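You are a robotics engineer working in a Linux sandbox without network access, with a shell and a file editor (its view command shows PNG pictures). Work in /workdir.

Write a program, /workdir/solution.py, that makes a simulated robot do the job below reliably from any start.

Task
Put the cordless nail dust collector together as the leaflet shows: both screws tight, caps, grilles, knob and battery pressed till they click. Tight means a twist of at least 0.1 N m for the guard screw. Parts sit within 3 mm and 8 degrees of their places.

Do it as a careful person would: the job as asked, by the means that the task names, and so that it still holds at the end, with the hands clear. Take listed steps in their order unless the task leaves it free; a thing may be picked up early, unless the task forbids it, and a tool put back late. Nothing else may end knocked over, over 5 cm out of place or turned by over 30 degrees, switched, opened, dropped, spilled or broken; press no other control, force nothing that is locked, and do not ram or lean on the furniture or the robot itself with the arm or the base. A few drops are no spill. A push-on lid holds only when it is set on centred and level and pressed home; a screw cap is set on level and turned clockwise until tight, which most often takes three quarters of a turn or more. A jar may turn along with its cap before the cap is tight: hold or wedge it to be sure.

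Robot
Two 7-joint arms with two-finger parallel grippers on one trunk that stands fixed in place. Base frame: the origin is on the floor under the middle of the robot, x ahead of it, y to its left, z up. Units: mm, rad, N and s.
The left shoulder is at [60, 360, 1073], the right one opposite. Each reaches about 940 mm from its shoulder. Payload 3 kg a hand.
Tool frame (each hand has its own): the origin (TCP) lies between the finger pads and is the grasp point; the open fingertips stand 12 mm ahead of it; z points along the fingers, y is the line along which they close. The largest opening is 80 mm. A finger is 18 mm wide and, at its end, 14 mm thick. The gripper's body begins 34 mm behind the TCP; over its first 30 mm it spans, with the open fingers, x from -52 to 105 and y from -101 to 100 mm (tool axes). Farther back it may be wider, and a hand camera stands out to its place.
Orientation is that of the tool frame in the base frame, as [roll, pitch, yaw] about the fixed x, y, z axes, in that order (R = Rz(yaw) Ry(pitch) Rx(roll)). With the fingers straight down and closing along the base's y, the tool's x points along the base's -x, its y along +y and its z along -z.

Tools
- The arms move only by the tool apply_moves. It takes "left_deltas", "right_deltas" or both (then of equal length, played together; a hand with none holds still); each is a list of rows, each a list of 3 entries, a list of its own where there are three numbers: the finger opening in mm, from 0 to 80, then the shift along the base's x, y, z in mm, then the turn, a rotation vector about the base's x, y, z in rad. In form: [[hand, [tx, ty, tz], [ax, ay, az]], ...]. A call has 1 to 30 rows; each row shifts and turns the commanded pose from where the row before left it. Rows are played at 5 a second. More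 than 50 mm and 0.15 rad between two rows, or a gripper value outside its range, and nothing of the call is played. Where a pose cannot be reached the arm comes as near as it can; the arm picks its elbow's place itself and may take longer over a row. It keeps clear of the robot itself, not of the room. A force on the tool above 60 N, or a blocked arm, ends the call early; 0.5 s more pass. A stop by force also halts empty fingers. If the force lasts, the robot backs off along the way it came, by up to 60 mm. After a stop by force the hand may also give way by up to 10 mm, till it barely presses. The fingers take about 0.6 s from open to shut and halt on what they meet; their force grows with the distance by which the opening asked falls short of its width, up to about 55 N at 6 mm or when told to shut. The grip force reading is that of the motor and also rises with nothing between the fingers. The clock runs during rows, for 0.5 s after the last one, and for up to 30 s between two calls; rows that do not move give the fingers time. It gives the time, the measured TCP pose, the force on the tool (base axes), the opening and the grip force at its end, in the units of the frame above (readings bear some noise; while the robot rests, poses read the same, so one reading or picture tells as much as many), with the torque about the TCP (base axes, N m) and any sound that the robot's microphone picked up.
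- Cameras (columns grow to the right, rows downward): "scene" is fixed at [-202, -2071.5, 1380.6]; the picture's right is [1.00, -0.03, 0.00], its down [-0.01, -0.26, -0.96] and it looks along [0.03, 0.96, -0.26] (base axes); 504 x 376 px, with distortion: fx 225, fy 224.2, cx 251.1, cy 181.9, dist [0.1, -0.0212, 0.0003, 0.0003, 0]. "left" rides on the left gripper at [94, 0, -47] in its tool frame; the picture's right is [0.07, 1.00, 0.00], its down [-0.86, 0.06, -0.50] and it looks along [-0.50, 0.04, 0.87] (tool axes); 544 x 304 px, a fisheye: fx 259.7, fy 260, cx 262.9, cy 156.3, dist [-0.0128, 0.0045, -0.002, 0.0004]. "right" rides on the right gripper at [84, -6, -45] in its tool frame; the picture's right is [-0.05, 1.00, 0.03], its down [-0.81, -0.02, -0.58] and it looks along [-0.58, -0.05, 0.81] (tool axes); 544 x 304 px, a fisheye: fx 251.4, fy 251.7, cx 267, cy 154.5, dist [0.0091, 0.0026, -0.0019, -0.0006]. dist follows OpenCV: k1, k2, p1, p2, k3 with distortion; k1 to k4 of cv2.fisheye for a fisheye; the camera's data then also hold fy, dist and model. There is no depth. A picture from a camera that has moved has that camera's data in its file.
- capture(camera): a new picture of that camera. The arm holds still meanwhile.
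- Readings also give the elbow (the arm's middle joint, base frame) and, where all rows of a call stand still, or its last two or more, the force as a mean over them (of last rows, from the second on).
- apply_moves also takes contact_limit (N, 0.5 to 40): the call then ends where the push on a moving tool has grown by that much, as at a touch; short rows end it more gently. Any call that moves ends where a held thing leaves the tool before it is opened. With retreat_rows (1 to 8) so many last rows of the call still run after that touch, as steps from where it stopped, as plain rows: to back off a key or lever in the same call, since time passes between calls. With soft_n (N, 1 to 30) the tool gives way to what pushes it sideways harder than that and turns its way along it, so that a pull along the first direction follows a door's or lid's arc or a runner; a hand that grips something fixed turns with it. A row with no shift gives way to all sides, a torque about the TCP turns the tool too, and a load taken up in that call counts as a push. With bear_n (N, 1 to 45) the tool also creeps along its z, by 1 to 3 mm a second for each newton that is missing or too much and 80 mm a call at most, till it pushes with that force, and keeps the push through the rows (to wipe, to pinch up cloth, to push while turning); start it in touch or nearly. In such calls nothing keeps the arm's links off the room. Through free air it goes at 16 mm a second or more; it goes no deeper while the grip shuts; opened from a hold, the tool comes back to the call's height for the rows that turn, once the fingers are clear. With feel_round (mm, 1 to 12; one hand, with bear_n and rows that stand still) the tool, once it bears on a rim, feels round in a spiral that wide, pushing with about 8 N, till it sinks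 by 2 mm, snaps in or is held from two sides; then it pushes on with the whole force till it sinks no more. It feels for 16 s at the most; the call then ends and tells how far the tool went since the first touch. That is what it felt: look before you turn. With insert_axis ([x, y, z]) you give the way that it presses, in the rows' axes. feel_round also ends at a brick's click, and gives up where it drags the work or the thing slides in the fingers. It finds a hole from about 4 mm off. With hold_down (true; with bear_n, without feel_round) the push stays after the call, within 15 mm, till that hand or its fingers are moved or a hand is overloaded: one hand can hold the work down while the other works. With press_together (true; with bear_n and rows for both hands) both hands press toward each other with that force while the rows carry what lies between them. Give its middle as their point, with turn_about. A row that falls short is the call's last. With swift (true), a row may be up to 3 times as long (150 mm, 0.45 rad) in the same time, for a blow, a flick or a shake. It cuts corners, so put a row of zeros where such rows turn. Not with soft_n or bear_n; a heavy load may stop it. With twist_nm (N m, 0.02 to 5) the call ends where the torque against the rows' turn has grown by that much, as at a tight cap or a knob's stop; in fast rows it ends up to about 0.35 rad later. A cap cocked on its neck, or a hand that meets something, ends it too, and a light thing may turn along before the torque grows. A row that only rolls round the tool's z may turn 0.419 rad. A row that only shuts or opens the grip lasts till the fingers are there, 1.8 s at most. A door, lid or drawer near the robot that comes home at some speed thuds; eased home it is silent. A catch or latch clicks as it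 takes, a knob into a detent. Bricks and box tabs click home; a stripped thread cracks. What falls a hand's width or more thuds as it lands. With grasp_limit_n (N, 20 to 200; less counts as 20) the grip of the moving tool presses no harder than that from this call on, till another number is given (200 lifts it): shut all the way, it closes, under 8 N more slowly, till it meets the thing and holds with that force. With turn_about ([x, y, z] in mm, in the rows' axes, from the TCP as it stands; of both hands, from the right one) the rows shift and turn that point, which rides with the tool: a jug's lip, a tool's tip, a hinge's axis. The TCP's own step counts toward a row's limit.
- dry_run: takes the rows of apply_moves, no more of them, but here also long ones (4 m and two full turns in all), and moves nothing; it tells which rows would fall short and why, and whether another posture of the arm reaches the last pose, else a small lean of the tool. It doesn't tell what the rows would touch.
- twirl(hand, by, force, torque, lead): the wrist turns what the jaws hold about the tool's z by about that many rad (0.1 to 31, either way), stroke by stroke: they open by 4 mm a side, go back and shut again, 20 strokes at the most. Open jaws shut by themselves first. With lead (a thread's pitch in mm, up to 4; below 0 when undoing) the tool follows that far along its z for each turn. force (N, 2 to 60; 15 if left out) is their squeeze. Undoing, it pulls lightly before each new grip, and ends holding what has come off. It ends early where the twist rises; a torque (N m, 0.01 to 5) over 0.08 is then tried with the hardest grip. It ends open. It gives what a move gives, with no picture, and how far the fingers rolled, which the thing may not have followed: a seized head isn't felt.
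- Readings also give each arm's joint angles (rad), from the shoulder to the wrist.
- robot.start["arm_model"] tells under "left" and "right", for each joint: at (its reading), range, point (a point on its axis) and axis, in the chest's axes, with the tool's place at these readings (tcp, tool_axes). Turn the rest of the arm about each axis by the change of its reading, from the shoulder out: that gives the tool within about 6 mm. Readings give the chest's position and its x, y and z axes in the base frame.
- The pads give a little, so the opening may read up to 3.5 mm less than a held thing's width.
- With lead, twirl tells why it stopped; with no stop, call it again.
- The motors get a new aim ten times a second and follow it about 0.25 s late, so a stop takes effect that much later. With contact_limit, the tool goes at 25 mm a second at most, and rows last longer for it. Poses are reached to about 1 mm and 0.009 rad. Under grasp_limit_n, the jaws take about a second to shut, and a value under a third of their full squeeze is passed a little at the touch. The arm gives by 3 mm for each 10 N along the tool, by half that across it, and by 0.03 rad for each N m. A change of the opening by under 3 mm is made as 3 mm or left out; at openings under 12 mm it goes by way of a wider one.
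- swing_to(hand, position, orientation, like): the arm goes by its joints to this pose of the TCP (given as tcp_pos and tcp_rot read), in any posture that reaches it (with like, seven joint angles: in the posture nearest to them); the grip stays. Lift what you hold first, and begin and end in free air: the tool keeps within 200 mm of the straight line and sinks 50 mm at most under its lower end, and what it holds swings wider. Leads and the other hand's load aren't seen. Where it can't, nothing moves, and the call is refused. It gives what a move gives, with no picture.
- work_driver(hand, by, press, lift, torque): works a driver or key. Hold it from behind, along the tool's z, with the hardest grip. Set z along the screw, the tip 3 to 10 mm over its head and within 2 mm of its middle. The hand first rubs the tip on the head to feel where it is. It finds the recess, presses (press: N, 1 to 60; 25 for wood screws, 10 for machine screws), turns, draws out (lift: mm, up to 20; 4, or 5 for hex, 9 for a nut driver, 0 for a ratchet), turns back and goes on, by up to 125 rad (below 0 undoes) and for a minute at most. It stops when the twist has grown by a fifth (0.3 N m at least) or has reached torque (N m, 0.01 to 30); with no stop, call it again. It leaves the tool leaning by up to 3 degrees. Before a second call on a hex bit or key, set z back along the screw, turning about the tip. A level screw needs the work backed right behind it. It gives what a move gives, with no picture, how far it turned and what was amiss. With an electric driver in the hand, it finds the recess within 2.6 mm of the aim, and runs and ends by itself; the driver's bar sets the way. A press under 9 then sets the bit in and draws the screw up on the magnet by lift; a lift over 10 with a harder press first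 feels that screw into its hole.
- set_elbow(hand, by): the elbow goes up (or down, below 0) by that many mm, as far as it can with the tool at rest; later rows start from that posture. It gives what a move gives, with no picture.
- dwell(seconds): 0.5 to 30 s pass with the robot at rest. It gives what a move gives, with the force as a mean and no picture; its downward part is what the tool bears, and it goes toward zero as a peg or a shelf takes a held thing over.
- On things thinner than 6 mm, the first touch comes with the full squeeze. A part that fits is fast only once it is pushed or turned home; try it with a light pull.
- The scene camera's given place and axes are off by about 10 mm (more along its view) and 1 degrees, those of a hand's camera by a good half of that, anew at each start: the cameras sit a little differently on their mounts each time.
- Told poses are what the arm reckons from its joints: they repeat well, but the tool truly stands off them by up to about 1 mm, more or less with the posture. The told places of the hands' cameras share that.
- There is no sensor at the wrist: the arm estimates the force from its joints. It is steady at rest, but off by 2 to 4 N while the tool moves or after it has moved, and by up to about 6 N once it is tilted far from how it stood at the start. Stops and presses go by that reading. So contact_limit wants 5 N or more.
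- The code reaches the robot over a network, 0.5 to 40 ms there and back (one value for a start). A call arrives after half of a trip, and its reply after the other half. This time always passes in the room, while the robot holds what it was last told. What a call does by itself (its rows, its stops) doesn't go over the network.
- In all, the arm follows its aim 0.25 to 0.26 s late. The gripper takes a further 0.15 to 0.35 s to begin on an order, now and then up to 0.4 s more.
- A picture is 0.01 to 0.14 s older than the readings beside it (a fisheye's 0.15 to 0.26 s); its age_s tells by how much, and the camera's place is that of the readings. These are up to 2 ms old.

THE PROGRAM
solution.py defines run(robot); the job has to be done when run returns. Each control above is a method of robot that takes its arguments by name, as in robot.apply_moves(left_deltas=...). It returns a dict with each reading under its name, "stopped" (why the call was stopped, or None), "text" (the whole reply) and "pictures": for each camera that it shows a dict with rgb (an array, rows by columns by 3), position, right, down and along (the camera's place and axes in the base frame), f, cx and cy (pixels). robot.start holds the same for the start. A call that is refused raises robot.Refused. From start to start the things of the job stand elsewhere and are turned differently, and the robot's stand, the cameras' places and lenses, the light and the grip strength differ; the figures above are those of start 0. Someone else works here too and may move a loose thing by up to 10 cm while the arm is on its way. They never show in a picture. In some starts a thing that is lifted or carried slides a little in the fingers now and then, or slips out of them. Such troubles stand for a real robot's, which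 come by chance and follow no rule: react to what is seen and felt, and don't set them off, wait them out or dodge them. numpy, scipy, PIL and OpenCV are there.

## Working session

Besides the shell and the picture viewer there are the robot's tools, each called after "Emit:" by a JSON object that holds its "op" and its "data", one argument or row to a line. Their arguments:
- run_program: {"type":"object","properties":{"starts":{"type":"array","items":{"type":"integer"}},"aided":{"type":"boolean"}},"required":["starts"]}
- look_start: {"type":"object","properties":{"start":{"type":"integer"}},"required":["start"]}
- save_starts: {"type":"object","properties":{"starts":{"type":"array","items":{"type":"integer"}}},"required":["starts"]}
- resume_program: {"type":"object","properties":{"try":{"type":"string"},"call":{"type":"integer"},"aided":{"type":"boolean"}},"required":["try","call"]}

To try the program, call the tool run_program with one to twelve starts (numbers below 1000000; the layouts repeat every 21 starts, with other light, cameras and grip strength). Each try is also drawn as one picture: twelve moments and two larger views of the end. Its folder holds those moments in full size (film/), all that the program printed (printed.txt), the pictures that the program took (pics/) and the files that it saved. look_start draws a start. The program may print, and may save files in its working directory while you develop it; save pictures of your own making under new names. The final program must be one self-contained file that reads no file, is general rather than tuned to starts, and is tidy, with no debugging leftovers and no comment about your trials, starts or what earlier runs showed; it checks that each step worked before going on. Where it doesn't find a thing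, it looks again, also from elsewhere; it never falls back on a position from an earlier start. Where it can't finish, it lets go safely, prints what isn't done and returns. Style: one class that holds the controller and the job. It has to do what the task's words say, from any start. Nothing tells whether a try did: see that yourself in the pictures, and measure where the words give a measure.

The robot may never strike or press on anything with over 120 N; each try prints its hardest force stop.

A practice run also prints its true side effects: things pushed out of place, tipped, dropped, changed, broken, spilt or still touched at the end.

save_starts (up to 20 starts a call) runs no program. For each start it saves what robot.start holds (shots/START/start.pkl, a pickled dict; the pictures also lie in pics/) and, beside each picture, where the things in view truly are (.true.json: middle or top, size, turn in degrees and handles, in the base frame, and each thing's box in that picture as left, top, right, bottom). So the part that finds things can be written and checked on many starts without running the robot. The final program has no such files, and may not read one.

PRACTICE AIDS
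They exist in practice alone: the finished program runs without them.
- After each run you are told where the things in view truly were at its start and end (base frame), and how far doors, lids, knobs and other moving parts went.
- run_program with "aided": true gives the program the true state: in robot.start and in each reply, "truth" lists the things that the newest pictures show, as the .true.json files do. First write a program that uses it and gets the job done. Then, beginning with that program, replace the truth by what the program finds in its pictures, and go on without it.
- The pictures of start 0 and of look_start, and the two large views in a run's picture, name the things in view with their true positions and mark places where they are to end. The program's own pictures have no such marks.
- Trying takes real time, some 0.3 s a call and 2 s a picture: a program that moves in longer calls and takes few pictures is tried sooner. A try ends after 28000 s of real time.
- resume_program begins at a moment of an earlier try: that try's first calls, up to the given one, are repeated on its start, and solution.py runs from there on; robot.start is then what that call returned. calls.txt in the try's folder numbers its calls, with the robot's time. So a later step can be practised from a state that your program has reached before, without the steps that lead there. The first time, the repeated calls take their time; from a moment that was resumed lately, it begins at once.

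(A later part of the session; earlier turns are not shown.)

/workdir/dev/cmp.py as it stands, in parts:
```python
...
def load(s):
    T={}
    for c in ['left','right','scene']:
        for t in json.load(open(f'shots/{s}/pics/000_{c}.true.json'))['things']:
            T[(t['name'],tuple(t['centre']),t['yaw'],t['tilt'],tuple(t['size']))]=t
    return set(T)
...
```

```bash
cd /workdir; cat dev/meas.py; cat dev/collect1.py; cat dev/pk.py
```

```text
"""dev-only: fit parametric edge models (free dimensions) to many views"""
import sys; sys.path.insert(0,'/workdir/dev')
from geo import *
Z=np.array([0,0,1.])
def seg(a,b,n,n1=Z,n2=None):
    a,b=np.array(a,float),np.array(b,float); t=((np.arange(n)+1)/(n+1))[:,None]
    o=np.ones((n,1))
    return np.hstack([a+(b-a)*t,o*(b-a)/np.linalg.norm(b-a),o*n1,o*(n1 if n2 is None else n2)])
def rect(x0,x1,y0,y1,z,nx,ny,side=False,up=1):
    f=lambda n:(np.array(n,float) if side else None)
    return np.vstack([seg((x0,y0,z),(x1,y0,z),nx,Z*up,f((0,-1,0))),seg((x0,y1,z),(x1,y1,z),nx,Z*up,f((0,1,0))),seg((x0,y0,z),(x0,y1,z),ny,Z*up,f((-1,0,0))),seg((x1,y0,z),(x1,y1,z),ny,Z*up,f((1,0,0)))])
def circ(x,y,z,r,n=16,side=False,up=1):
    a=np.arange(n)*2*np.pi/n; c,s=np.cos(a),np.sin(a); o=a*0
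    return np.stack([x+r*c,y+r*s,o+z,-s,c,o,o,o,o+up]+([c,s,o] if side else [o,o,o+up]),1)
def sil(x,y,z0,z1,r,eye,n=5):
    d=eye[:2]-[x,y]; L=np.linalg.norm(d); a=np.arctan2(d[1],d[0]); b=np.arccos(min(r/L,1)); u=np.r_[d/L,0]
    return np.vstack([seg((x+r*np.cos(t),y+r*np.sin(t),z0),(x+r*np.cos(t),y+r*np.sin(t),z1),n,u) for t in(a+b,a-b)])
def hit_box(eye,P,lo,hi):
    d=P-eye; d=np.where(abs(d)<1e-9,1e-9,d); t0=(np.array(lo)-eye)/d; t1=(np.array(hi)-eye)/d
    a=np.minimum(t0,t1).max(1); b=np.maximum(t0,t1).min(1)
    return (a<b)&(b>0)&(a<1)
def measure(v,M,E,k,cam,hide=None,w=80):
    eye=ap(inv(M),cam[:3,3]); d=eye-E[:,:3]; d/=np.linalg.norm(d,axis=1)[:,None]
    vis=((d*E[:,6:9]).sum(1)>.05)|((d*E[:,9:12]).sum(1)>.05)
    if hide: vis&=~hide(eye,E[:,:3])
    P=ap(M,E[:,:3]); it=inv(v.tool)
    w=getattr(v,'w',w)
    for sg in(1,-1):
        ys=sorted([sg*(w/2-3),sg*(w/2+20)]); vis&=~hit_box(ap(it,cam[:3,3]),ap(it,P),(-13,ys[0],-40),(13,ys[1],15))
    u=v.proj(P,cam); t=v.proj(ap(M,E[:,:3]+.1*E[:,3:6]),cam)-u; t/=np.linalg.norm(t,axis=1)[:,None]+1e-12
    n=np.stack([-t[:,1],t[:,0]],1)
    vis&=(u[:,0]>20)&(u[:,0]<524)&(u[:,1]>3)&(u[:,1]<300)
    s=np.arange(-k-1,k+1.01,.5)
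    pr=0
    for o in(-1,0,1):
        q=(u[:,None]+n[:,None]*s[None,:,None]+t[:,None]*o*.7).astype(np.float32)
        pr=pr+cv2.remap(v.im,q[...,0],q[...,1],cv2.INTER_CUBIC,borderMode=cv2.BORDER_REPLICATE)/3
    g=np.linalg.norm(pr[:,2:]-pr[:,:-2],axis=2); s=s[1:-1]
    pk=(g[:,1:-1]>=g[:,2:])&(g[:,1:-1]>=g[:,:-2])
    sc=pk*g[:,1:-1]*np.exp(-.5*(s[1:-1]/k)**2*2)
    j=sc.argmax(1)+1; i=np.arange(len(u)); a,b,c=g[i,j-1],g[i,j],g[i,j+1]
    off=s[j]+.25*(a-c)/(a-2*b+c-1e-6)
    wt=vis*(sc.max(1)>0)*np.clip((b-3)/12,0,1)
    return u+n*off[:,None],n,wt
def draw(v,M,E,cam,sc=3,crop=None,hide=None):
    q,n,wt=measure(v,M,E,1.5,cam,hide); u=v.proj(ap(M,E[:,:3]),cam)
    im=cv2.resize(v.rgb,None,fx=sc,fy=sc,interpolation=cv2.INTER_CUBIC)
    for a,w in zip(u,wt):
        if w>0: cv2.circle(im,tuple(np.round((a+.5)*sc-.5).astype(int)),1,(0,255,0),-1)
    if crop:
        c=np.clip((u.mean(0)*sc).astype(int),crop,np.array(im.shape[1::-1])-crop); im=im[c[1]-crop:c[1]+crop,c[0]-crop:c[0]+crop]
    return np.ascontiguousarray(im[::-1,::-1])
def housing(p,eye):
    return np.vstack([rect(-88,88,-125,125,0,40,50),rect(p['r0'],p['r1'],-p['ry'],p['ry'],0,20,30),rect(p['b0'],p['b1'],p['by0'],p['by1'],0,6,14),
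      circ(p['sx'],p['sy'],0,p['sr']),circ(p['sx'],-p['sy'],0,p['sr']),circ(p['wx'],p['wy'],0,p['wr']),circ(p['wx'],-p['wy'],0,p['wr'])])
HP=dict(r0=-33,r1=43,ry=79,b0=59,b1=81,by0=-71,by1=-9,sx=5,sy=95,sr=3.4,wx=-66,wy=55,wr=4.5)
def fitpose(vs,M,model,p,ks,free=range(6),hide=None):
    free=list(free)
    for k in ks:
        Es=[model(p,ap(inv(M),v.cam[:3,3])) for v in vs]
        ms=[measure(v,M,E,k,v.cam,hide) for v,E in zip(vs,Es)]
        def mk(x):
            d=np.zeros(6); d[free]=x; d[3:]/=100; return M@tw(d)
        f=lambda x:np.concatenate([((v.proj(ap(mk(x),E[:,:3]))-q)*n).sum(1)*w for v,E,(q,n,w) in zip(vs,Es,ms)])
        r=least_squares(f,np.zeros(len(free)),loss='cauchy',f_scale=k/4); M=mk(r.x)
    return M,np.median(abs(r.fun[r.fun!=0]))
def fitpar(vs,Ms,model,p,names,k,hide=None):
    eyes=[ap(inv(M),v.cam[:3,3]) for v,M in zip(vs,Ms)]
    ms=[measure(v,M,model(p,e),k,v.cam,hide) for v,M,e in zip(vs,Ms,eyes)]
    def f(x):
        pp={**p,**dict(zip(names,x))}
        return np.concatenate([((v.proj(ap(M,model(pp,e)[:,:3]))-q)*n).sum(1)*w for v,M,e,(q,n,w) in zip(vs,Ms,eyes,ms)]+[.01*(x-[p[n] for n in names])])
    r=least_squares(f,[float(p[n]) for n in names],loss='cauchy',f_scale=k/4)
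    return {**p,**dict(zip(names,np.round(r.x,2).tolist()))}
def handeye(vs,Ms):
    def f(x):
        H=Ms[0].copy(); H=T(Rot.from_euler('ZYX',[x[9],x[10],x[11]]).as_matrix(),x[6:9]); o=[]
        for v,M in zip(vs,Ms):
            cam=H@inv(M)@v.cam
            e=inv(v.tool)@cam@inv(v.told@tw(x[:6]))@v.tool
            o.append(np.r_[v.tool[:3,:3]@e[:3,3],v.tool[:3,:3]@Rot.from_matrix(e[:3,:3]).as_rotvec()*200])
        return np.concatenate(o)
    r=least_squares(f,np.r_[np.zeros(6),Ms[0][:3,3],0,0,0])
    return r.x,r.fun.reshape(-1,6)
if __name__=='__main__':
  np.set_printoptions(precision=2,suppress=True,linewidth=150)
  for run,h in(('007_start9',[719,-161,773,0,0,np.radians(-1)]),('007_start3',[731,-144,779,0,0,0])):
    vs=[V(f) for f in sorted(glob.glob(f'runs/{run}/h[01]*.pkl'))]
    M0=tw(np.array(h)); p=dict(HP)
    M,_=fitpose(vs[:1],M0,housing,p,[20,16,12,8,6,4,2])
    d=inv(vs[0].told)@M0@inv(M)@vs[0].told
    for v in vs: v.cam=v.told@d
    Ms=[fitpose([v],M0,housing,p,[8,6,4,2])[0] for v in vs]
    for it in range(4):
        p=fitpar(vs,Ms,housing,p,list(p),2)
        o=[fitpose([v],M,housing,p,[1.5]) for v,M in zip(vs,Ms)]; Ms=[a[0] for a in o]
    print(p,np.array([a[1] for a in o]))
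    x,r=handeye(vs,Ms); print(x[:3],np.degrees(x[3:6]),x[6:9],np.degrees(x[9:])); print(r.T)
    pickle.dump((x,[inv(M)@v.cam for v,M in zip(vs,Ms)]),open(f'runs/{run}/cal.pk','wb'))
import numpy as np, cv2, time, pickle
from scipy.spatial.transform import Rotation as Rot
DOWN=np.diag([-1.,1.,-1.])
def rz(a): return Rot.from_rotvec([0,0,a]).as_matrix()
def ry(a): return Rot.from_rotvec([0,a,0]).as_matrix()
def rx(a): return Rot.from_rotvec([a,0,0]).as_matrix()
D=np.radians
class B:
    def __init__(s,robot):
        s.r=robot; s.last=robot.start; s.cmd={}; s.w={}
        for h in('left','right'):
            s.sync(h); s.w[h]=80.
        s.n=0
    def pose(s,h):
        return np.array(s.last[h+'_tcp_pos'],float),Rot.from_euler('xyz',s.last[h+'_tcp_rot']).as_matrix()
    def sync(s,h): s.cmd[h]=s.pose(h)
    def rows(s,h,p,R=None,w=None,step=45,astep=.14):
        p0,R0=s.cmd[h]
        p=p0 if p is None else np.array(p,float); R=R0 if R is None else R
        rv=Rot.from_matrix(R@R0.T).as_rotvec()
        n=int(max(1,np.ceil(np.linalg.norm(p-p0)/step),np.ceil(np.linalg.norm(rv)/astep)))
        if w is not None: s.w[h]=w
        s.cmd[h]=(p,R)
        return [[float(s.w[h]),((p-p0)/n).tolist(),(rv/n).tolist()] for _ in range(n)]
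    def go(s,h,p,R=None,w=None,step=45,astep=.14,still=0,**kw):
        rows=s.rows(h,p,R,w,step,astep)+[[float(s.w[h]),[0,0,0],[0,0,0]]]*still
        for i in range(0,len(rows),30):
            s.last=s.r.apply_moves(**{h+'_deltas':rows[i:i+30]},**kw)
            if s.last['stopped']:
                print('STOP',s.last['stopped']); s.sync(h); break
        return s.last
    def pic(s,h,name=None):
        o=s.r.capture(camera=h)
        p=o['pictures'][h]
        p=dict(p); p['tcp']=s.pose(h); p['truth']=o.get('truth'); p['hand']=h
        pickle.dump(p,open((name or 'p%02d'%s.n)+'.pkl','wb')); s.n+=1
        return o
STD=('time_s','left_tcp','right_tcp','left_ft','right_ft','left_mom','right_mom','left_wid','right_wid','left_grip','right_grip','left_joint','right_joint','left_elbow','right_elbow','chest','left joints allow','right joints allow')
class X(B):
    def __init__(s,robot):
        B.__init__(s,robot); s.f=open('log.txt','w'); s.T=list(robot.start.get('truth') or [])
    def log(s,*a): print(*a,file=s.f,flush=True)
    def rep(s,h,tag):
        o=s.last
        s.log(tag,'t',o['time_s'],o[h+'_tcp_pos'],'F',o[h+'_ft_force'],'M',o[h+'_moment'][2],'w',o[h+'_width'],o[h+'_grip_force'],'|'.join(l for l in o['text'].split('\n') if not l.startswith(STD)))
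    def go(s,h,p,R=None,w=None,step=45,astep=.14,still=0,tag=None,**kw):
        rows=s.rows(h,p,R,w,step,astep)+[[float(s.w[h]),[0,0,0],[0,0,0]]]*still
        for i in range(0,len(rows),30):
            s.last=s.r.apply_moves(**{h+'_deltas':rows[i:i+30]},**kw)
            if s.last['stopped'] or 'out of reach' in s.last['text'] or 'bear_n' in kw:
                s.sync(h); tag=tag or 'STOP'; break
        if tag: s.rep(h,tag)
        return s.last
    def truth(s,n,near=None):
        L=[t for t in s.T if n in t['name']]
        return min(L,key=lambda t:np.linalg.norm(np.array(t['centre'][:2])-near[:2])) if near is not None else L[0]
    def snap(s,h,name,n=None):
        o=s.pic(h,name)
        if n: s.log('  truth',[(t['centre'],t['yaw'],t['tilt'],t['foot_top_z']) for t in o['truth'] if n in t['name']])
        return o['truth']
    def over(s,h,p,R,z=860,w=None):
        q=s.cmd[h][0]
        if q[2]<z-1: s.go(h,[q[0],q[1],z])
        s.go(h,[p[0],p[1],z],R,w=w)
    def pick(s,h,p,R,w,lim=200):
        p=np.array(p,float); s.over(h,p,R,w=w); s.go(h,p+[0,0,25]); s.go(h,p,contact_limit=8,tag='down')
        s.go(h,None,w=0,still=3,tag='grip',grasp_limit_n=lim); s.go(h,p+[0,0,40],step=15,tag='lift')
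    def H(s):
        t=s.truth('housing'); c=np.array(t['centre']); c[2]=t['foot_top_z'][0]+42; R=rz(D(t['yaw']+90))
        return (lambda *p:c+R@np.array(p,float)),R
    def fine(s,h,p,R=None,tag=None):
        p=np.array(p,float); R=s.cmd[h][1] if R is None else R; e=[]
        s.go(h,p,R,still=1)
        for i in range(4):
            s.sync(h); e.append(np.round(s.cmd[h][0]-p,1).tolist()+[round(float(np.degrees(Rot.from_matrix(R@s.cmd[h][1].T).magnitude())),2)])
            if np.linalg.norm(s.cmd[h][0]-p)<.3 or i==3: break
            s.go(h,p,R)
        s.cmd[h]=(p,R)
        s.log(' fine',e)
        if tag: s.rep(h,tag)
def run(robot):
    b=X(robot); H,RH=b.H(); Z=np.array([0,0,1.]); O=[0,0,0]; t0=time.time()
    S={'left':np.array([60,360,1073.]),'right':np.array([60,-360,1073.])}
    def clip(h,p,R):
        p=np.array(p,float)
        for i in range(100):
            d=p-207*R[:,2]-S[h]; a=d@R[:,2]
            if np.hypot(a,np.sqrt(d@d-a*a)-88)<700: break
            p[:2]-=3*d[:2]/np.linalg.norm(d[:2])
        return p
    def both(pl,Rl,pr,Rr):
        a=b.rows('left',clip('left',pl,Rl),Rl); c=b.rows('right',clip('right',pr,Rr),Rr); n=max(len(a),len(c))+1
        pad=lambda r:r+[[80,O,O]]*(n-len(r))
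        b.last=robot.apply_moves(left_deltas=pad(a),right_deltas=pad(c))
        if b.last['stopped'] or 'reach' in b.last['text']: b.rep('left','both'); b.sync('left'); b.sync('right')
    def look(tgt,yaw,pitch,dist,roll=0):
        R=RH@rz(D(yaw))@rx(D(roll))@ry(D(pitch))@DOWN
        return H(*tgt)-R@(np.array([88,0,-44])+dist*np.array([-.56,0,.83])),R
    both([560,190,1060],DOWN,[560,-190,1060],DOWN); b.pic('left','o_l'); b.pic('right','o_r')
    for k,(x,y,pit) in enumerate(((-110,-150,12),(25,-150,5),(25,-380,5),(-110,-380,12))):
        R=RH@ry(D(pit))@DOWN
        both(H(x,y+530,180),R,H(x,y,180),R); b.pic('left','s%d_l'%k); b.pic('right','s%d_r'%k)
    for k,a in enumerate(((25,-5,230,0),(-20,-25,210,0),(-95,-5,230,0),(-45,10,230,-15))):
        both(*look((-20,30,0),*a),[480,-450,1000],DOWN); b.pic('left','c%d_l'%k)
    both([480,400,1000],DOWN,[480,-450,1000],DOWN)
    for k,a in enumerate(((-60,0,220,0),(10,-25,200,0),(15,15,200,0),(100,0,220,0))):
        both([480,400,1000],DOWN,*look((0,0,0),*a)); b.pic('right','c%d_r'%k)
    b.log('real',time.time()-t0,'sim',b.last['time_s'])
    h='right'; p=H(-45,-205,-42+12.7+9); b.over(h,p,RH@rz(D(90))@DOWN,z=H(0,0,60)[2],w=32); b.go(h,p,contact_limit=6,tag='down')
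    if not b.last['stopped']:
        b.go(h,None,w=0,still=2,tag='grip')
        for i in range(14):
            b.last=o=robot.apply_moves(right_deltas=[[0,[0,0,-2.],O]]); b.log(o['right_tcp_pos'][2],o['right_ft_force'][2])
            if o['right_tcp_pos'][2]<p[2]-3 or o['right_ft_force'][2]>48: break
    b.log('real',time.time()-t0,'sim',b.last['time_s'])
import sys,cv2,numpy as np,pickle
# pk.py scale cols x0 x1 y0 y1 files...  (pictures are shown turned by 180 deg)
sc,cols=float(sys.argv[1]),int(sys.argv[2]); x0,x1,y0,y1=map(int,sys.argv[3:7])
ims=[]
for f in sys.argv[7:]:
    im=pickle.load(open(f,'rb'))['rgb'][:,:,::-1] if f.endswith('pkl') else cv2.imread(f)
    im=np.ascontiguousarray(im[y0:y1,x0:x1][::-1,::-1])
    im=cv2.resize(im,None,fx=sc,fy=sc,interpolation=cv2.INTER_CUBIC)
    cv2.putText(im,f.split('/')[-1][:-4],(3,14),0,.5,(0,255,255),1)
    ims.append(im)
h=max(i.shape[0] for i in ims);w=max(i.shape[1] for i in ims)
rows=(len(ims)+cols-1)//cols
M=np.zeros((h*rows,w*cols,3),np.uint8)
for k,i in enumerate(ims):
    M[k//cols*h:k//cols*h+i.shape[0],k%cols*w:k%cols*w+i.shape[1]]=i
cv2.imwrite('/workdir/v/a.png',M)
```

```bash
cd /workdir; python dev/pk.py 1 3 0 544 0 304 runs/016_start0/o_l.pkl runs/016_start0/o_r.pkl runs/016_start0/s{0,1,2,3}_l.pkl runs/016_start0/s{0,1,2,3}_r.pkl runs/016_start0/c0_r.pkl runs/016_start0/c2_r.pkl
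```

```text
(no output)
```

View /workdir/v/a.png

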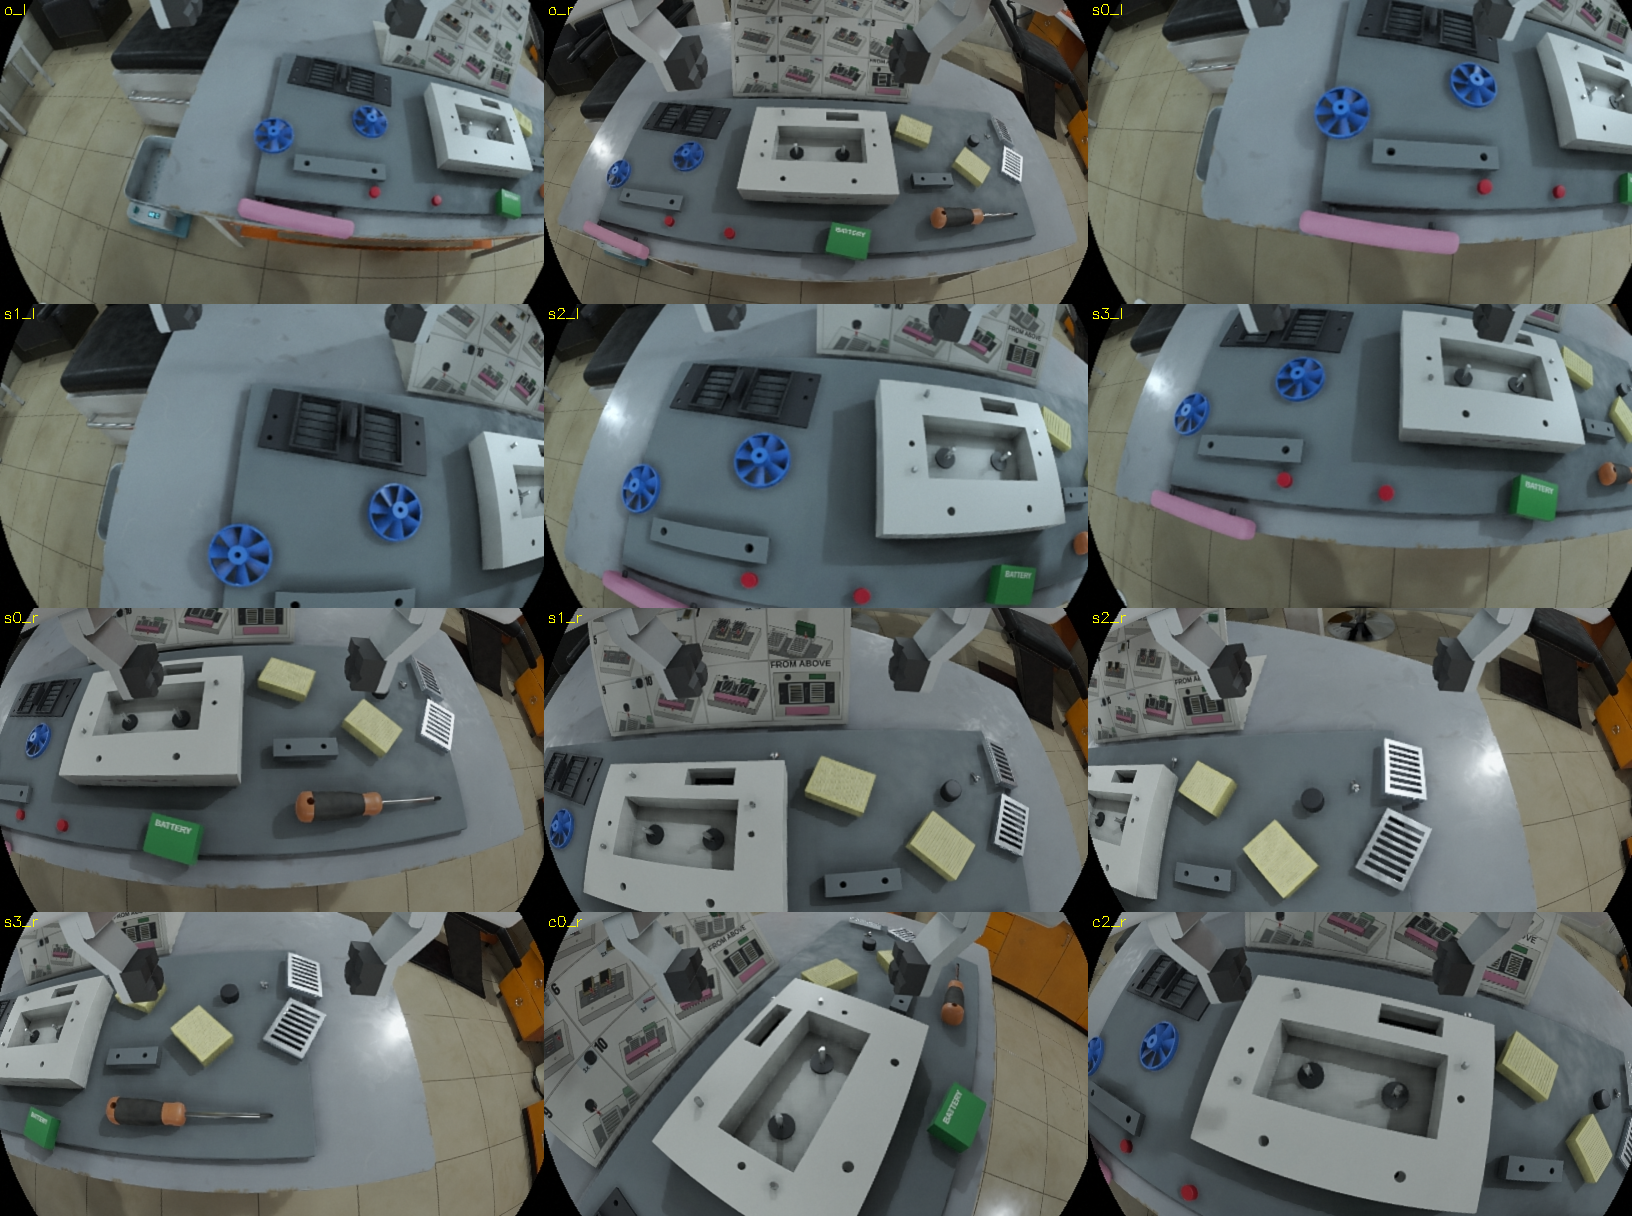

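```bash
cd /workdir; cat dev/lst2.py; python dev/lst2.py | cut -c1-420; ls runs/003_start2 runs/004_start2 | head -40
```

```text
import json,sys,pickle,numpy as np
from collections import defaultdict
R=defaultdict(list)
for s in range(21):
    T={}
    for c in ['left','right','scene']:
        for t in json.load(open(f'shots/{s}/pics/000_{c}.true.json'))['things']:
            T[(t['name'],tuple(t['centre']))]=t
    H=[t for t in T.values() if 'housing' in t['name']][0]
    for k in sorted(T):
        t=T[k]
        c=t['centre']
        R[t['name']].append('%d:(%d,%d,%d|%d%s)'%(s,c[0],c[1],c[2]-(H['foot_top_z'][0] if t is not H else 0),t['yaw'],('t%d'%t['tilt'] if t['tilt'] else '')))
        R['size '+t['name']].append(str([int(x) for x in t['size']]))
for k,v in R.items():
    if 'board' in k: continue
    print(k,' '.join(v) if not k.startswith('size') else set(v))
battery pack 0:(573,-247,10|74t90) 1:(841,-163,10|-99t90) 2:(709,-409,23|40) 3:(588,-261,10|166t90) 4:(726,-435,10|-102t90) 5:(772,-341,10|138t90) 6:(786,-565,10|164t90) 7:(584,-210,10|-180t90) 8:(784,-357,10|-84t90) 9:(586,-262,10|177t90) 10:(691,-383,10|0t90) 11:(610,-151,10|100t90) 12:(714,-394,10|-14t90) 13:(872,-108,10|101t90) 14:(612,-65,10|63t90) 15:(817,-297,23|104) 16:(791,-390,10|-80t90) 17:(700,-436,10|53t
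size battery pack {'[60, 20, 46]'}
cross screwdriver 0:(589,-491,15|-94) 2:(598,-403,15|-96) 3:(611,-434,16|-90) 5:(651,-381,16|-85) 6:(587,-417,16|-91) 7:(602,-369,15|-90) 8:(616,-359,15|-89) 9:(597,-449,16|-91) 10:(633,-382,15|-88) 11:(601,-382,15|-96) 12:(625,-405,15|-90) 13:(604,-412,15|-93) 14:(674,-370,15|-86) 15:(678,-328,16|-85) 16:(611,-305,16|-92) 17:(590,-423,15|-96) 18:(579,-336,16|-94) 19:(578,-351,15|-96) 20:(642,-349,15|-87)
size cross screwdriver {'[204, 34, 31]'}
dust collector housing 0:(730,-210,757|-94) 1:(717,-41,765|-89) 2:(747,-127,759|-96) 3:(731,-144,764|-90) 4:(733,-132,766|-92) 5:(745,-82,767|-85) 6:(714,-130,767|-91) 7:(723,-80,756|-90) 8:(729,-67,759|-89) 9:(719,-161,758|-91) 10:(744,-89,762|-88) 11:(749,-105,768|-96) 12:(744,-114,758|-90) 13:(740,-129,761|-93) 14:(771,-71,759|-86) 15:(770,-28,749|-85) 16:(743,-20,763|-92) 17:(740,-147,756|-96) 18:(720,-55,754|-94
size dust collector housing {'[250, 176, 53]'}
fan guard 0:(845,91,12|-101) 1:(860,271,12|-123) 2:(912,234,12|89) 3:(829,135,12|89) 4:(859,193,12|-69) 5:(858,258,12|-177) 6:(797,142,12|85) 7:(829,283,12|128) 8:(826,236,12|95) 9:(807,122,12|-90) 10:(864,234,12|-2) 11:(918,192,12|143) 12:(897,218,12|104) 13:(837,154,12|84) 14:(856,222,12|94) 15:(825,268,12|-79) 16:(855,283,12|97) 17:(867,241,12|106) 18:(839,240,12|74) 19:(901,279,12|-62) 20:(846,268,12|-95)
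size fan guard {'[212, 86, 24]'}
fan wheel 0:(699,218,9|81) 0:(740,46,9|20) 1:(556,253,9|111) 1:(683,238,9|-47) 2:(593,6,9|-178) 2:(752,214,9|-79) 3:(708,255,9|-27) 3:(731,170,9|7) 4:(577,27,9|-9) 4:(659,290,9|146) 5:(678,312,9|-41) 5:(721,169,9|-64) 6:(561,3,9|-66) 6:(717,307,9|20) 7:(688,317,9|-173) 7:(707,224,9|7) 8:(682,198,9|34) 8:(723,353,9|-59) 9:(691,91,9|136) 9:(703,270,9|74) 10:(567,305,9|55) 10:(589,34,9|-23) 11:(628,31,9|160) 11:(733,252
size fan wheel {'[66, 66, 18]'}
filter cartridge 0:(693,-510,10|131) 0:(785,-404,10|-28) 1:(757,-220,10|-153) 1:(855,-329,10|-129) 2:(790,-474,9|145) 2:(805,-314,9|156) 3:(670,-454,10|-174) 3:(816,-457,10|-66) 4:(821,-425,10|81) 4:(841,-332,10|27) 5:(851,-279,10|-143) 5:(884,-379,10|-143) 6:(787,-422,10|-79) 6:(808,-310,10|-176) 7:(812,-385,10|-34) 7:(838,-253,10|-109) 8:(780,-247,10|6) 8:(910,-347,6|8t18) 9:(733,-447,10|-17) 9:(859,-461,10|149) 10
size filter cartridge {'[50, 70, 20]'}
filter grille 0:(694,-634,5|-125) 0:(790,-662,4|-99t20) 1:(700,-453,6|2) 1:(824,-488,4|-156t13) 2:(662,-511,5|46) 2:(835,-567,5|40) 3:(808,-337,6|-125) 3:(888,-542,6|-93) 4:(647,-557,6|18) 4:(839,-522,6|163) 5:(775,-459,6|-37) 5:(902,-491,6|89) 6:(698,-564,6|49) 6:(817,-501,6|-96) 7:(692,-457,5|-8) 7:(813,-481,5|-85) 8:(730,-501,5|-170) 8:(873,-478,5|-146) 9:(714,-605,5|126t14) 9:(820,-599,6|34) 10:(581,-184,5|-81) 1
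size filter grille {'[56, 76, 11]'}
guard screw 0:(776,-599,4|-29t74) 1:(525,-63,-8|-62t74) 1:(602,-141,5|-53t74) 2:(648,-272,4|-160t74) 2:(870,-424,4|-136t74) 3:(584,-81,5|-7t74) 4:(674,-416,5|-62t74) 4:(676,-453,5|-76t74) 6:(743,-513,4|-2t74) 7:(588,-90,4|50t74) 8:(672,-345,4|-158t74) 8:(702,-377,4|-43t74) 9:(683,-453,4|-56t74) 10:(599,-121,4|-99t74) 11:(599,-45,4|128t74) 11:(764,-312,4|156t74) 12:(597,-236,4|-169t74) 12:(697,-582,-8|106t74) 13:(818,
size guard screw {'[11, 11, 15]'}
hub cap 0:(590,-63,5|50) 0:(604,52,5|11) 1:(692,327,5|121) 1:(846,79,5|-95) 2:(564,-121,-7|-45) 2:(847,227,5|-51) 3:(582,73,5|-62) 3:(635,-303,5|-128) 4:(575,-86,5|-113) 4:(728,240,5|120) 5:(550,219,5|-138) 5:(781,90,5|175) 6:(577,-184,5|-154) 7:(599,-27,5|-106) 7:(702,88,5|120) 8:(660,274,5|22) 8:(791,86,5|-168) 9:(592,37,5|137) 9:(646,43,5|74) 10:(617,124,5|72) 10:(767,87,5|-16) 11:(748,46,5|-79) 11:(809,65,5|40) 1
size hub cap {'[17, 17, 10]'}
speed knob 0:(760,-548,8|26) 1:(668,-312,8|-41) 2:(570,-257,8|-154) 3:(583,-50,8|-144) 4:(882,-39,8|137) 5:(614,-189,8|161) 6:(720,-316,8|159) 7:(641,-392,8|106) 9:(596,-138,8|-24) 10:(740,-288,8|114) 11:(590,-241,8|142) 12:(594,-103,8|-89) 13:(587,-148,8|-9) 14:(727,-338,8|-173) 15:(744,-327,8|144) 16:(674,-327,8|-32) 17:(641,-391,8|117) 18:(650,-343,8|99) 19:(699,-309,8|151) 20:(876,-121,8|-24)
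size speed knob {'[26, 26, 16]'}
wrist rest 0:(561,174,5|-99t90) 1:(607,134,17|-14) 2:(683,131,18|-172t2) 3:(623,182,19|125) 4:(583,198,17|80) 5:(609,205,19|128) 6:(563,181,17|94) 7:(549,248,11|101t37) 8:(611,241,18|91) 9:(569,173,16|71t33) 10:(691,294,17|52t1) 11:(617,195,15|75t33) 12:(632,195,18|90) 13:(649,179,18|-25) 14:(637,229,18|94) 15:(593,45,17|97) 16:(625,377,15|-91t21) 17:(689,117,18|-145t2) 18:(632,262,19|86) 19:(583,152,11|105t20) 20:(6
size wrist rest {'[170, 34, 33]'}
runs/003_start2:
pics

runs/004_start2:
calls.txt
film
film.png
p00.pkl
p01.pkl
p02.pkl
p03.pkl
pics
printed.txt
solution.py
```

```bash
cd /workdir; python dev/pk.py 2.9 1 0 544 0 304 runs/004_start2/p01.pkl; cp v/a.png v/b.png;  python dev/pk.py 1.4 2 0 544 0 304 runs/004_start2/p0{0,1,2,3}.pkl; python -c "
import json
for t in json.load(open('shots/2/pics/000_right.true.json'))['things']: print(t)
" | cut -c1-330 | head -30
```

```text
{'name': 'fan guard', 'centre': [912.0, 234.0, 745.0], 'size': [212.0, 86.0, 24.0], 'yaw': 89.0, 'tilt': 0, 'foot_top_z': [733.0, 757.0], 'box': [418, 158, 489, 197]}
{'name': 'fan wheel', 'centre': [752.0, 214.0, 742.0], 'size': [66.0, 66.0, 18.0], 'yaw': -79.0, 'tilt': 0, 'foot_top_z': [733.0, 751.0], 'box': [460, 100, 486, 133]}
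{'name': 'filter cartridge', 'centre': [805.0, -314.0, 742.0], 'size': [50.0, 70.0, 20.0], 'yaw': 156.0, 'tilt': 0, 'foot_top_z': [733.0, 752.0], 'box': [183, 144, 231, 184]}
{'name': 'fan wheel', 'centre': [593.0, 6.0, 742.0], 'size': [66.0, 66.0, 18.0], 'yaw': -178.0, 'tilt': 0, 'foot_top_z': [733.0, 751.0], 'box': [380, 0, 430, 54]}
{'name': 'filter cartridge', 'centre': [790.0, -474.0, 742.0], 'size': [50.0, 70.0, 20.0], 'yaw': 145.0, 'tilt': 0, 'foot_top_z': [733.0, 752.0], 'box': [101, 144, 143, 185]}
{'name': 'wrist rest', 'centre': [683.0, 131.0, 751.0], 'size': [170.0, 34.0, 33.0], 'yaw': -172.0, 'tilt': 2, 'foot_top_z': [732.0, 770.0], 'box': [434, 31, 486, 134]}
{'name': 'hub cap', 'centre': [564.0, -121.0, 726.0], 'size': [17.0, 17.0, 10.0], 'yaw': -45.0, 'tilt': 0, 'foot_top_z': [721.0, 731.0], 'box': [315, -5, 329, 8]}
{'name': 'guard screw', 'centre': [870.0, -424.0, 737.0], 'size': [11.0, 11.0, 15.0], 'yaw': -136.0, 'tilt': 74, 'foot_top_z': [728.0, 745.0]}
{'name': 'filter grille', 'centre': [835.0, -567.0, 738.0], 'size': [56.0, 76.0, 11.0], 'yaw': 40.0, 'tilt': 0, 'foot_top_z': [733.0, 744.0], 'box': [76, 163, 112, 202]}
{'name': 'hub cap', 'centre': [847.0, 227.0, 738.0], 'size': [17.0, 17.0, 10.0], 'yaw': -51.0, 'tilt': 0, 'foot_top_z': [733.0, 743.0], 'box': [461, 150, 468, 160]}
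{'name': 'guard screw', 'centre': [648.0, -272.0, 737.0], 'size': [11.0, 11.0, 15.0], 'yaw': -160.0, 'tilt': 74, 'foot_top_z': [728.0, 745.0], 'box': [211, 63, 220, 74]}
{'name': 'filter grille', 'centre': [662.0, -511.0, 738.0], 'size': [56.0, 76.0, 11.0], 'yaw': 46.0, 'tilt': 0, 'foot_top_z': [733.0, 744.0], 'box': [61, 70, 104, 130]}
{'name': 'speed knob', 'centre': [570.0, -257.0, 741.0], 'size': [26.0, 26.0, 16.0], 'yaw': -154.0, 'tilt': 0, 'foot_top_z': [733.0, 749.0], 'box': [209, 1, 231, 23]}
{'name': 'battery pack', 'centre': [709.0, -409.0, 756.0], 'size': [60.0, 20.0, 46.0], 'yaw': 40.0, 'tilt': 0, 'foot_top_z': [733.0, 779.0], 'box': [110, 100, 157, 148]}
{'name': 'dust collector housing', 'centre': [747.0, -127.0, 759.0], 'size': [250.0, 176.0, 53.0], 'yaw': -96.0, 'tilt': 0, 'foot_top_z': [733.0, 786.0], 'box': [236, 65, 416, 183]}
{'name': 'cross screwdriver', 'centre': [598.0, -403.0, 748.0], 'size': [204.0, 34.0, 31.0], 'yaw': -96.0, 'tilt': 0, 'foot_top_z': [733.0, 763.0], 'handles': [[604.0, -347.0, 747.0]], 'box': [67, 33, 192, 74]}
```

View /workdir/v/a.png

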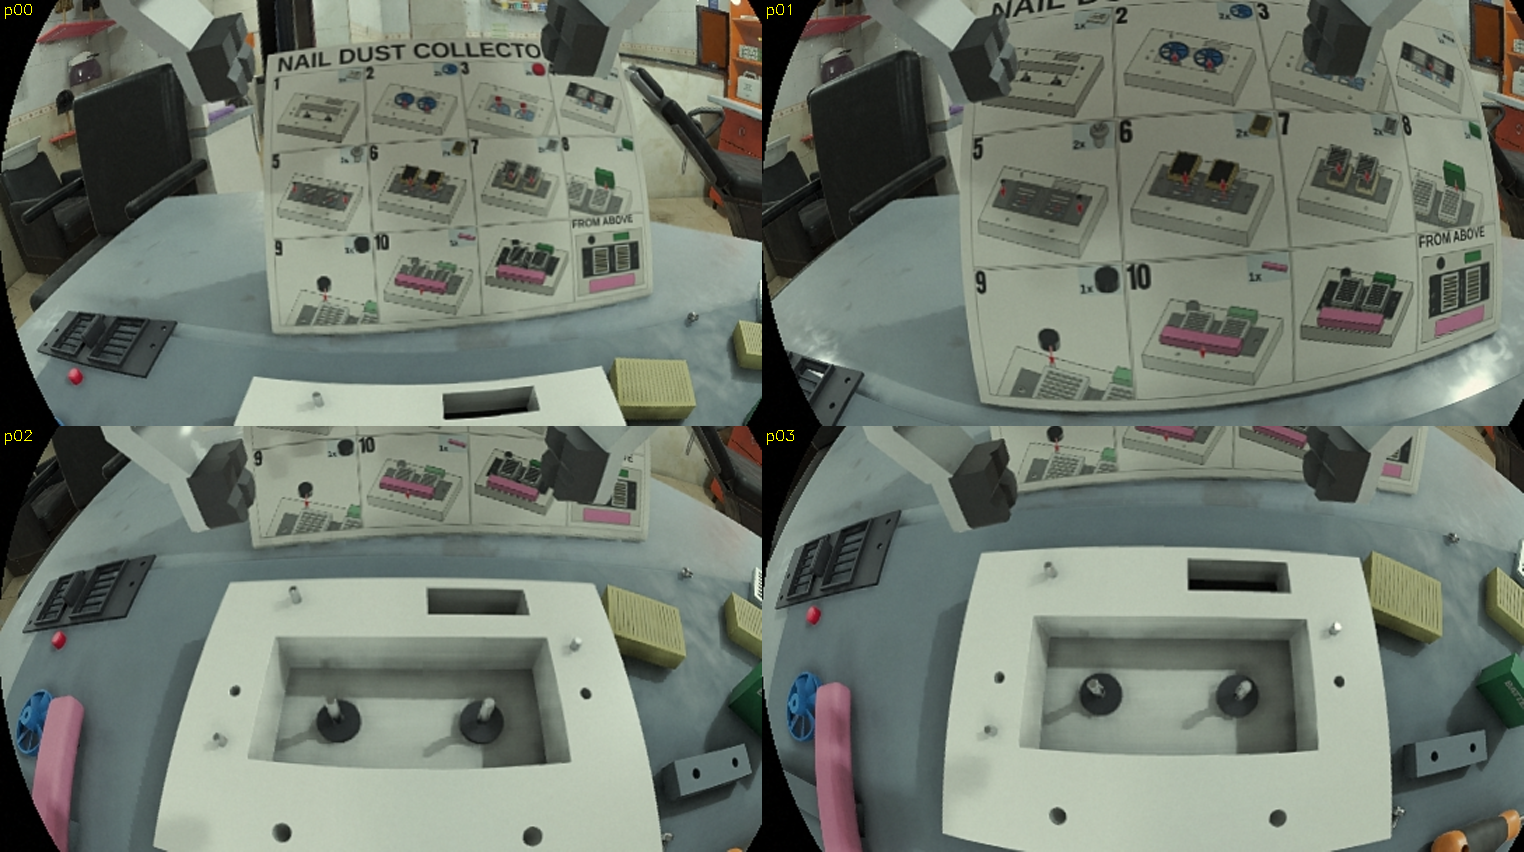

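```bash
cd /workdir; python -c "
import pickle,glob
T={}
for f in glob.glob('runs/016_start18/*.pkl'):
    for t in pickle.load(open(f,'rb'))['truth']: T[t['name'],tuple(t['centre'])]=t
for k in sorted(T): t=T[k]; print({a:b for a,b in t.items() if a not in('box',)})
" | cut -c1-230; sed -n '/^def run/,$p' runs/015_start18/solution.py; head -5 runs/015_start18/calls.txt | cut -c1-200;  tail -3 runs/015_start18/calls.txt | cut -c1-200; cat runs/015_start18/log.txt | cut -c1-200 | head -30; ls runs/015_start18
```

```text
{'name': 'battery pack', 'centre': [721.0, -377.0, 737.0], 'size': [60.0, 20.0, 46.0], 'yaw': -76.0, 'tilt': 90, 'foot_top_z': [727.0, 747.0]}
{'name': 'cross screwdriver', 'centre': [579.0, -336.0, 743.0], 'size': [204.0, 34.0, 31.0], 'yaw': -94.0, 'tilt': 0, 'foot_top_z': [727.0, 758.0], 'handles': [[583.0, -279.0, 742.0]]}
{'name': 'dust collector board', 'centre': [715.0, -55.0, 729.0], 'size': [880.0, 330.0, 28.0], 'yaw': -94.0, 'tilt': 0, 'foot_top_z': [715.0, 743.0]}
{'name': 'dust collector housing', 'centre': [720.0, -55.0, 754.0], 'size': [250.0, 176.0, 53.0], 'yaw': -94.0, 'tilt': 0, 'foot_top_z': [727.0, 780.0]}
{'name': 'dust collector leaflet', 'centre': [1032.0, 18.0, 848.0], 'size': [420.0, 193.0, 265.0], 'yaw': -101.0, 'tilt': 0, 'foot_top_z': [715.0, 981.0]}
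{'name': 'fan guard', 'centre': [839.0, 240.0, 739.0], 'size': [212.0, 86.0, 24.0], 'yaw': 74.0, 'tilt': 0, 'foot_top_z': [727.0, 751.0]}
{'name': 'fan wheel', 'centre': [564.0, 14.0, 736.0], 'size': [66.0, 66.0, 18.0], 'yaw': 104.0, 'tilt': 0, 'foot_top_z': [727.0, 745.0]}
{'name': 'fan wheel', 'centre': [715.0, 333.0, 736.0], 'size': [66.0, 66.0, 18.0], 'yaw': 141.0, 'tilt': 0, 'foot_top_z': [727.0, 745.0]}
{'name': 'filter cartridge', 'centre': [787.0, -325.0, 737.0], 'size': [50.0, 70.0, 20.0], 'yaw': 88.0, 'tilt': 0, 'foot_top_z': [727.0, 747.0]}
{'name': 'filter cartridge', 'centre': [792.0, -238.0, 737.0], 'size': [50.0, 70.0, 20.0], 'yaw': 113.0, 'tilt': 0, 'foot_top_z': [727.0, 747.0]}
{'name': 'filter grille', 'centre': [647.0, -455.0, 733.0], 'size': [56.0, 76.0, 11.0], 'yaw': 10.0, 'tilt': 0, 'foot_top_z': [727.0, 738.0]}
{'name': 'filter grille', 'centre': [810.0, -431.0, 733.0], 'size': [56.0, 76.0, 11.0], 'yaw': -13.0, 'tilt': 0, 'foot_top_z': [727.0, 738.0]}
{'name': 'guard screw', 'centre': [725.0, -436.0, 732.0], 'size': [11.0, 11.0, 15.0], 'yaw': -139.0, 'tilt': 74, 'foot_top_z': [723.0, 740.0]}
{'name': 'guard screw', 'centre': [876.0, -340.0, 720.0], 'size': [11.0, 11.0, 15.0], 'yaw': 42.0, 'tilt': 74, 'foot_top_z': [711.0, 728.0]}
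{'name': 'hub cap', 'centre': [584.0, 313.0, 732.0], 'size': [17.0, 17.0, 10.0], 'yaw': 154.0, 'tilt': 0, 'foot_top_z': [727.0, 737.0]}
{'name': 'hub cap', 'centre': [593.0, -107.0, 732.0], 'size': [17.0, 17.0, 10.0], 'yaw': 128.0, 'tilt': 0, 'foot_top_z': [727.0, 737.0]}
{'name': 'speed knob', 'centre': [650.0, -343.0, 735.0], 'size': [26.0, 26.0, 16.0], 'yaw': 99.0, 'tilt': 0, 'foot_top_z': [727.0, 743.0]}
{'name': 'wrist rest', 'centre': [632.0, 262.0, 746.0], 'size': [170.0, 34.0, 33.0], 'yaw': 86.0, 'tilt': 0, 'foot_top_z': [729.0, 762.0]}
def run(robot):
    b=X(robot); h='right'; Z=np.array([0,0,1.]); O=[0,0,0]
    def mv(rows,tag=None,**k):
        t=time.time(); b.last=o=robot.apply_moves(right_deltas=rows,**k)
        if tag: b.log(tag,o['right_tcp_pos'][2],o['right_ft_force'],o['right_width'],o['right_grip_force'],o['stopped'] or '')
    for i in range(4):
        o=robot.dwell(seconds=2); b.log(o['right_moment'],o['right_ft_force'],[k for k in o if 'mean' in k])
    for g in(20,200):
        mv([[0,O,O]]*2,'grip',grasp_limit_n=g)
        for i in range(8):
            mv([[0,[0,0,-1.5],O]],'g%d cmd %.1f'%(g,-1.5*(i+1)))
        mv([[0,[0,0,3],O]]*3+[[17,O,O],[17,[0,0,3],O]],'open')
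1 1.5 s apply_moves
2 3.7 s apply_moves
3 4.7 s apply_moves
4 6.3 s apply_moves
5 8.0 s apply_moves
169 268.2 s apply_moves
170 269.0 s apply_moves
171 270.7 s apply_moves
[0.03, 0.23, 0.01] [2.1, -0.3, -0.8] ['left_mean force', 'right_mean force']
[0.03, 0.2, 0.0] [1.9, -0.3, -0.6] ['left_mean force', 'right_mean force']
[0.01, 0.23, 0.01] [2.2, -0.3, -0.9] ['left_mean force', 'right_mean force']
[0.01, 0.2, 0.02] [1.9, -0.2, -0.7] ['left_mean force', 'right_mean force']
grip 791.2 [2.9, 1.8, -1.0] 9.7 19.6 
g20 cmd -1.5 791.2 [1.1, 1.3, 2.2] 9.7 19.7 
g20 cmd -3.0 791.2 [0.1, 0.9, 4.3] 9.7 19.6 
g20 cmd -4.5 791.2 [-1.9, 0.3, 8.1] 9.7 20.0 
g20 cmd -6.0 791.1 [-2.8, -0.2, 10.0] 9.7 19.3 
g20 cmd -7.5 790.3 [-3.3, -0.6, 12.2] 9.7 19.8 
g20 cmd -9.0 789.8 [-4.6, -0.6, 14.0] 9.7 18.9 
g20 cmd -10.5 789.8 [-5.8, -1.3, 16.0] 9.7 19.2 
g20 cmd -12.0 790.0 [-7.6, -1.9, 19.6] 9.7 19.5 
open 790.9 [2.2, 1.0, -0.1] 16.7 0.2 
grip 791.2 [1.9, 3.5, 0.0] 9.5 38.0 
g200 cmd -1.5 791.2 [1.6, 3.6, 1.8] 9.5 38.2 
g200 cmd -3.0 791.2 [0.0, 2.9, 5.4] 9.5 38.0 
g200 cmd -4.5 791.2 [-1.3, 2.7, 7.6] 9.5 37.7 
g200 cmd -6.0 791.2 [-3.1, 1.7, 11.2] 9.5 38.0 
g200 cmd -7.5 791.2 [-4.1, 1.6, 13.2] 9.5 37.9 
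g200 cmd -9.0 791.1 [-5.6, 0.9, 16.5] 9.5 37.4 
g200 cmd -10.5 791.1 [-6.8, 0.4, 18.5] 9.5 38.4 
g200 cmd -12.0 791.0 [-9.0, -0.4, 22.4] 9.5 38.4 
open 790.6 [-0.5, 1.3, -1.1] 17.6 0.0 
calls.txt
film
film.png
log.txt
printed.txt
solution.py
```

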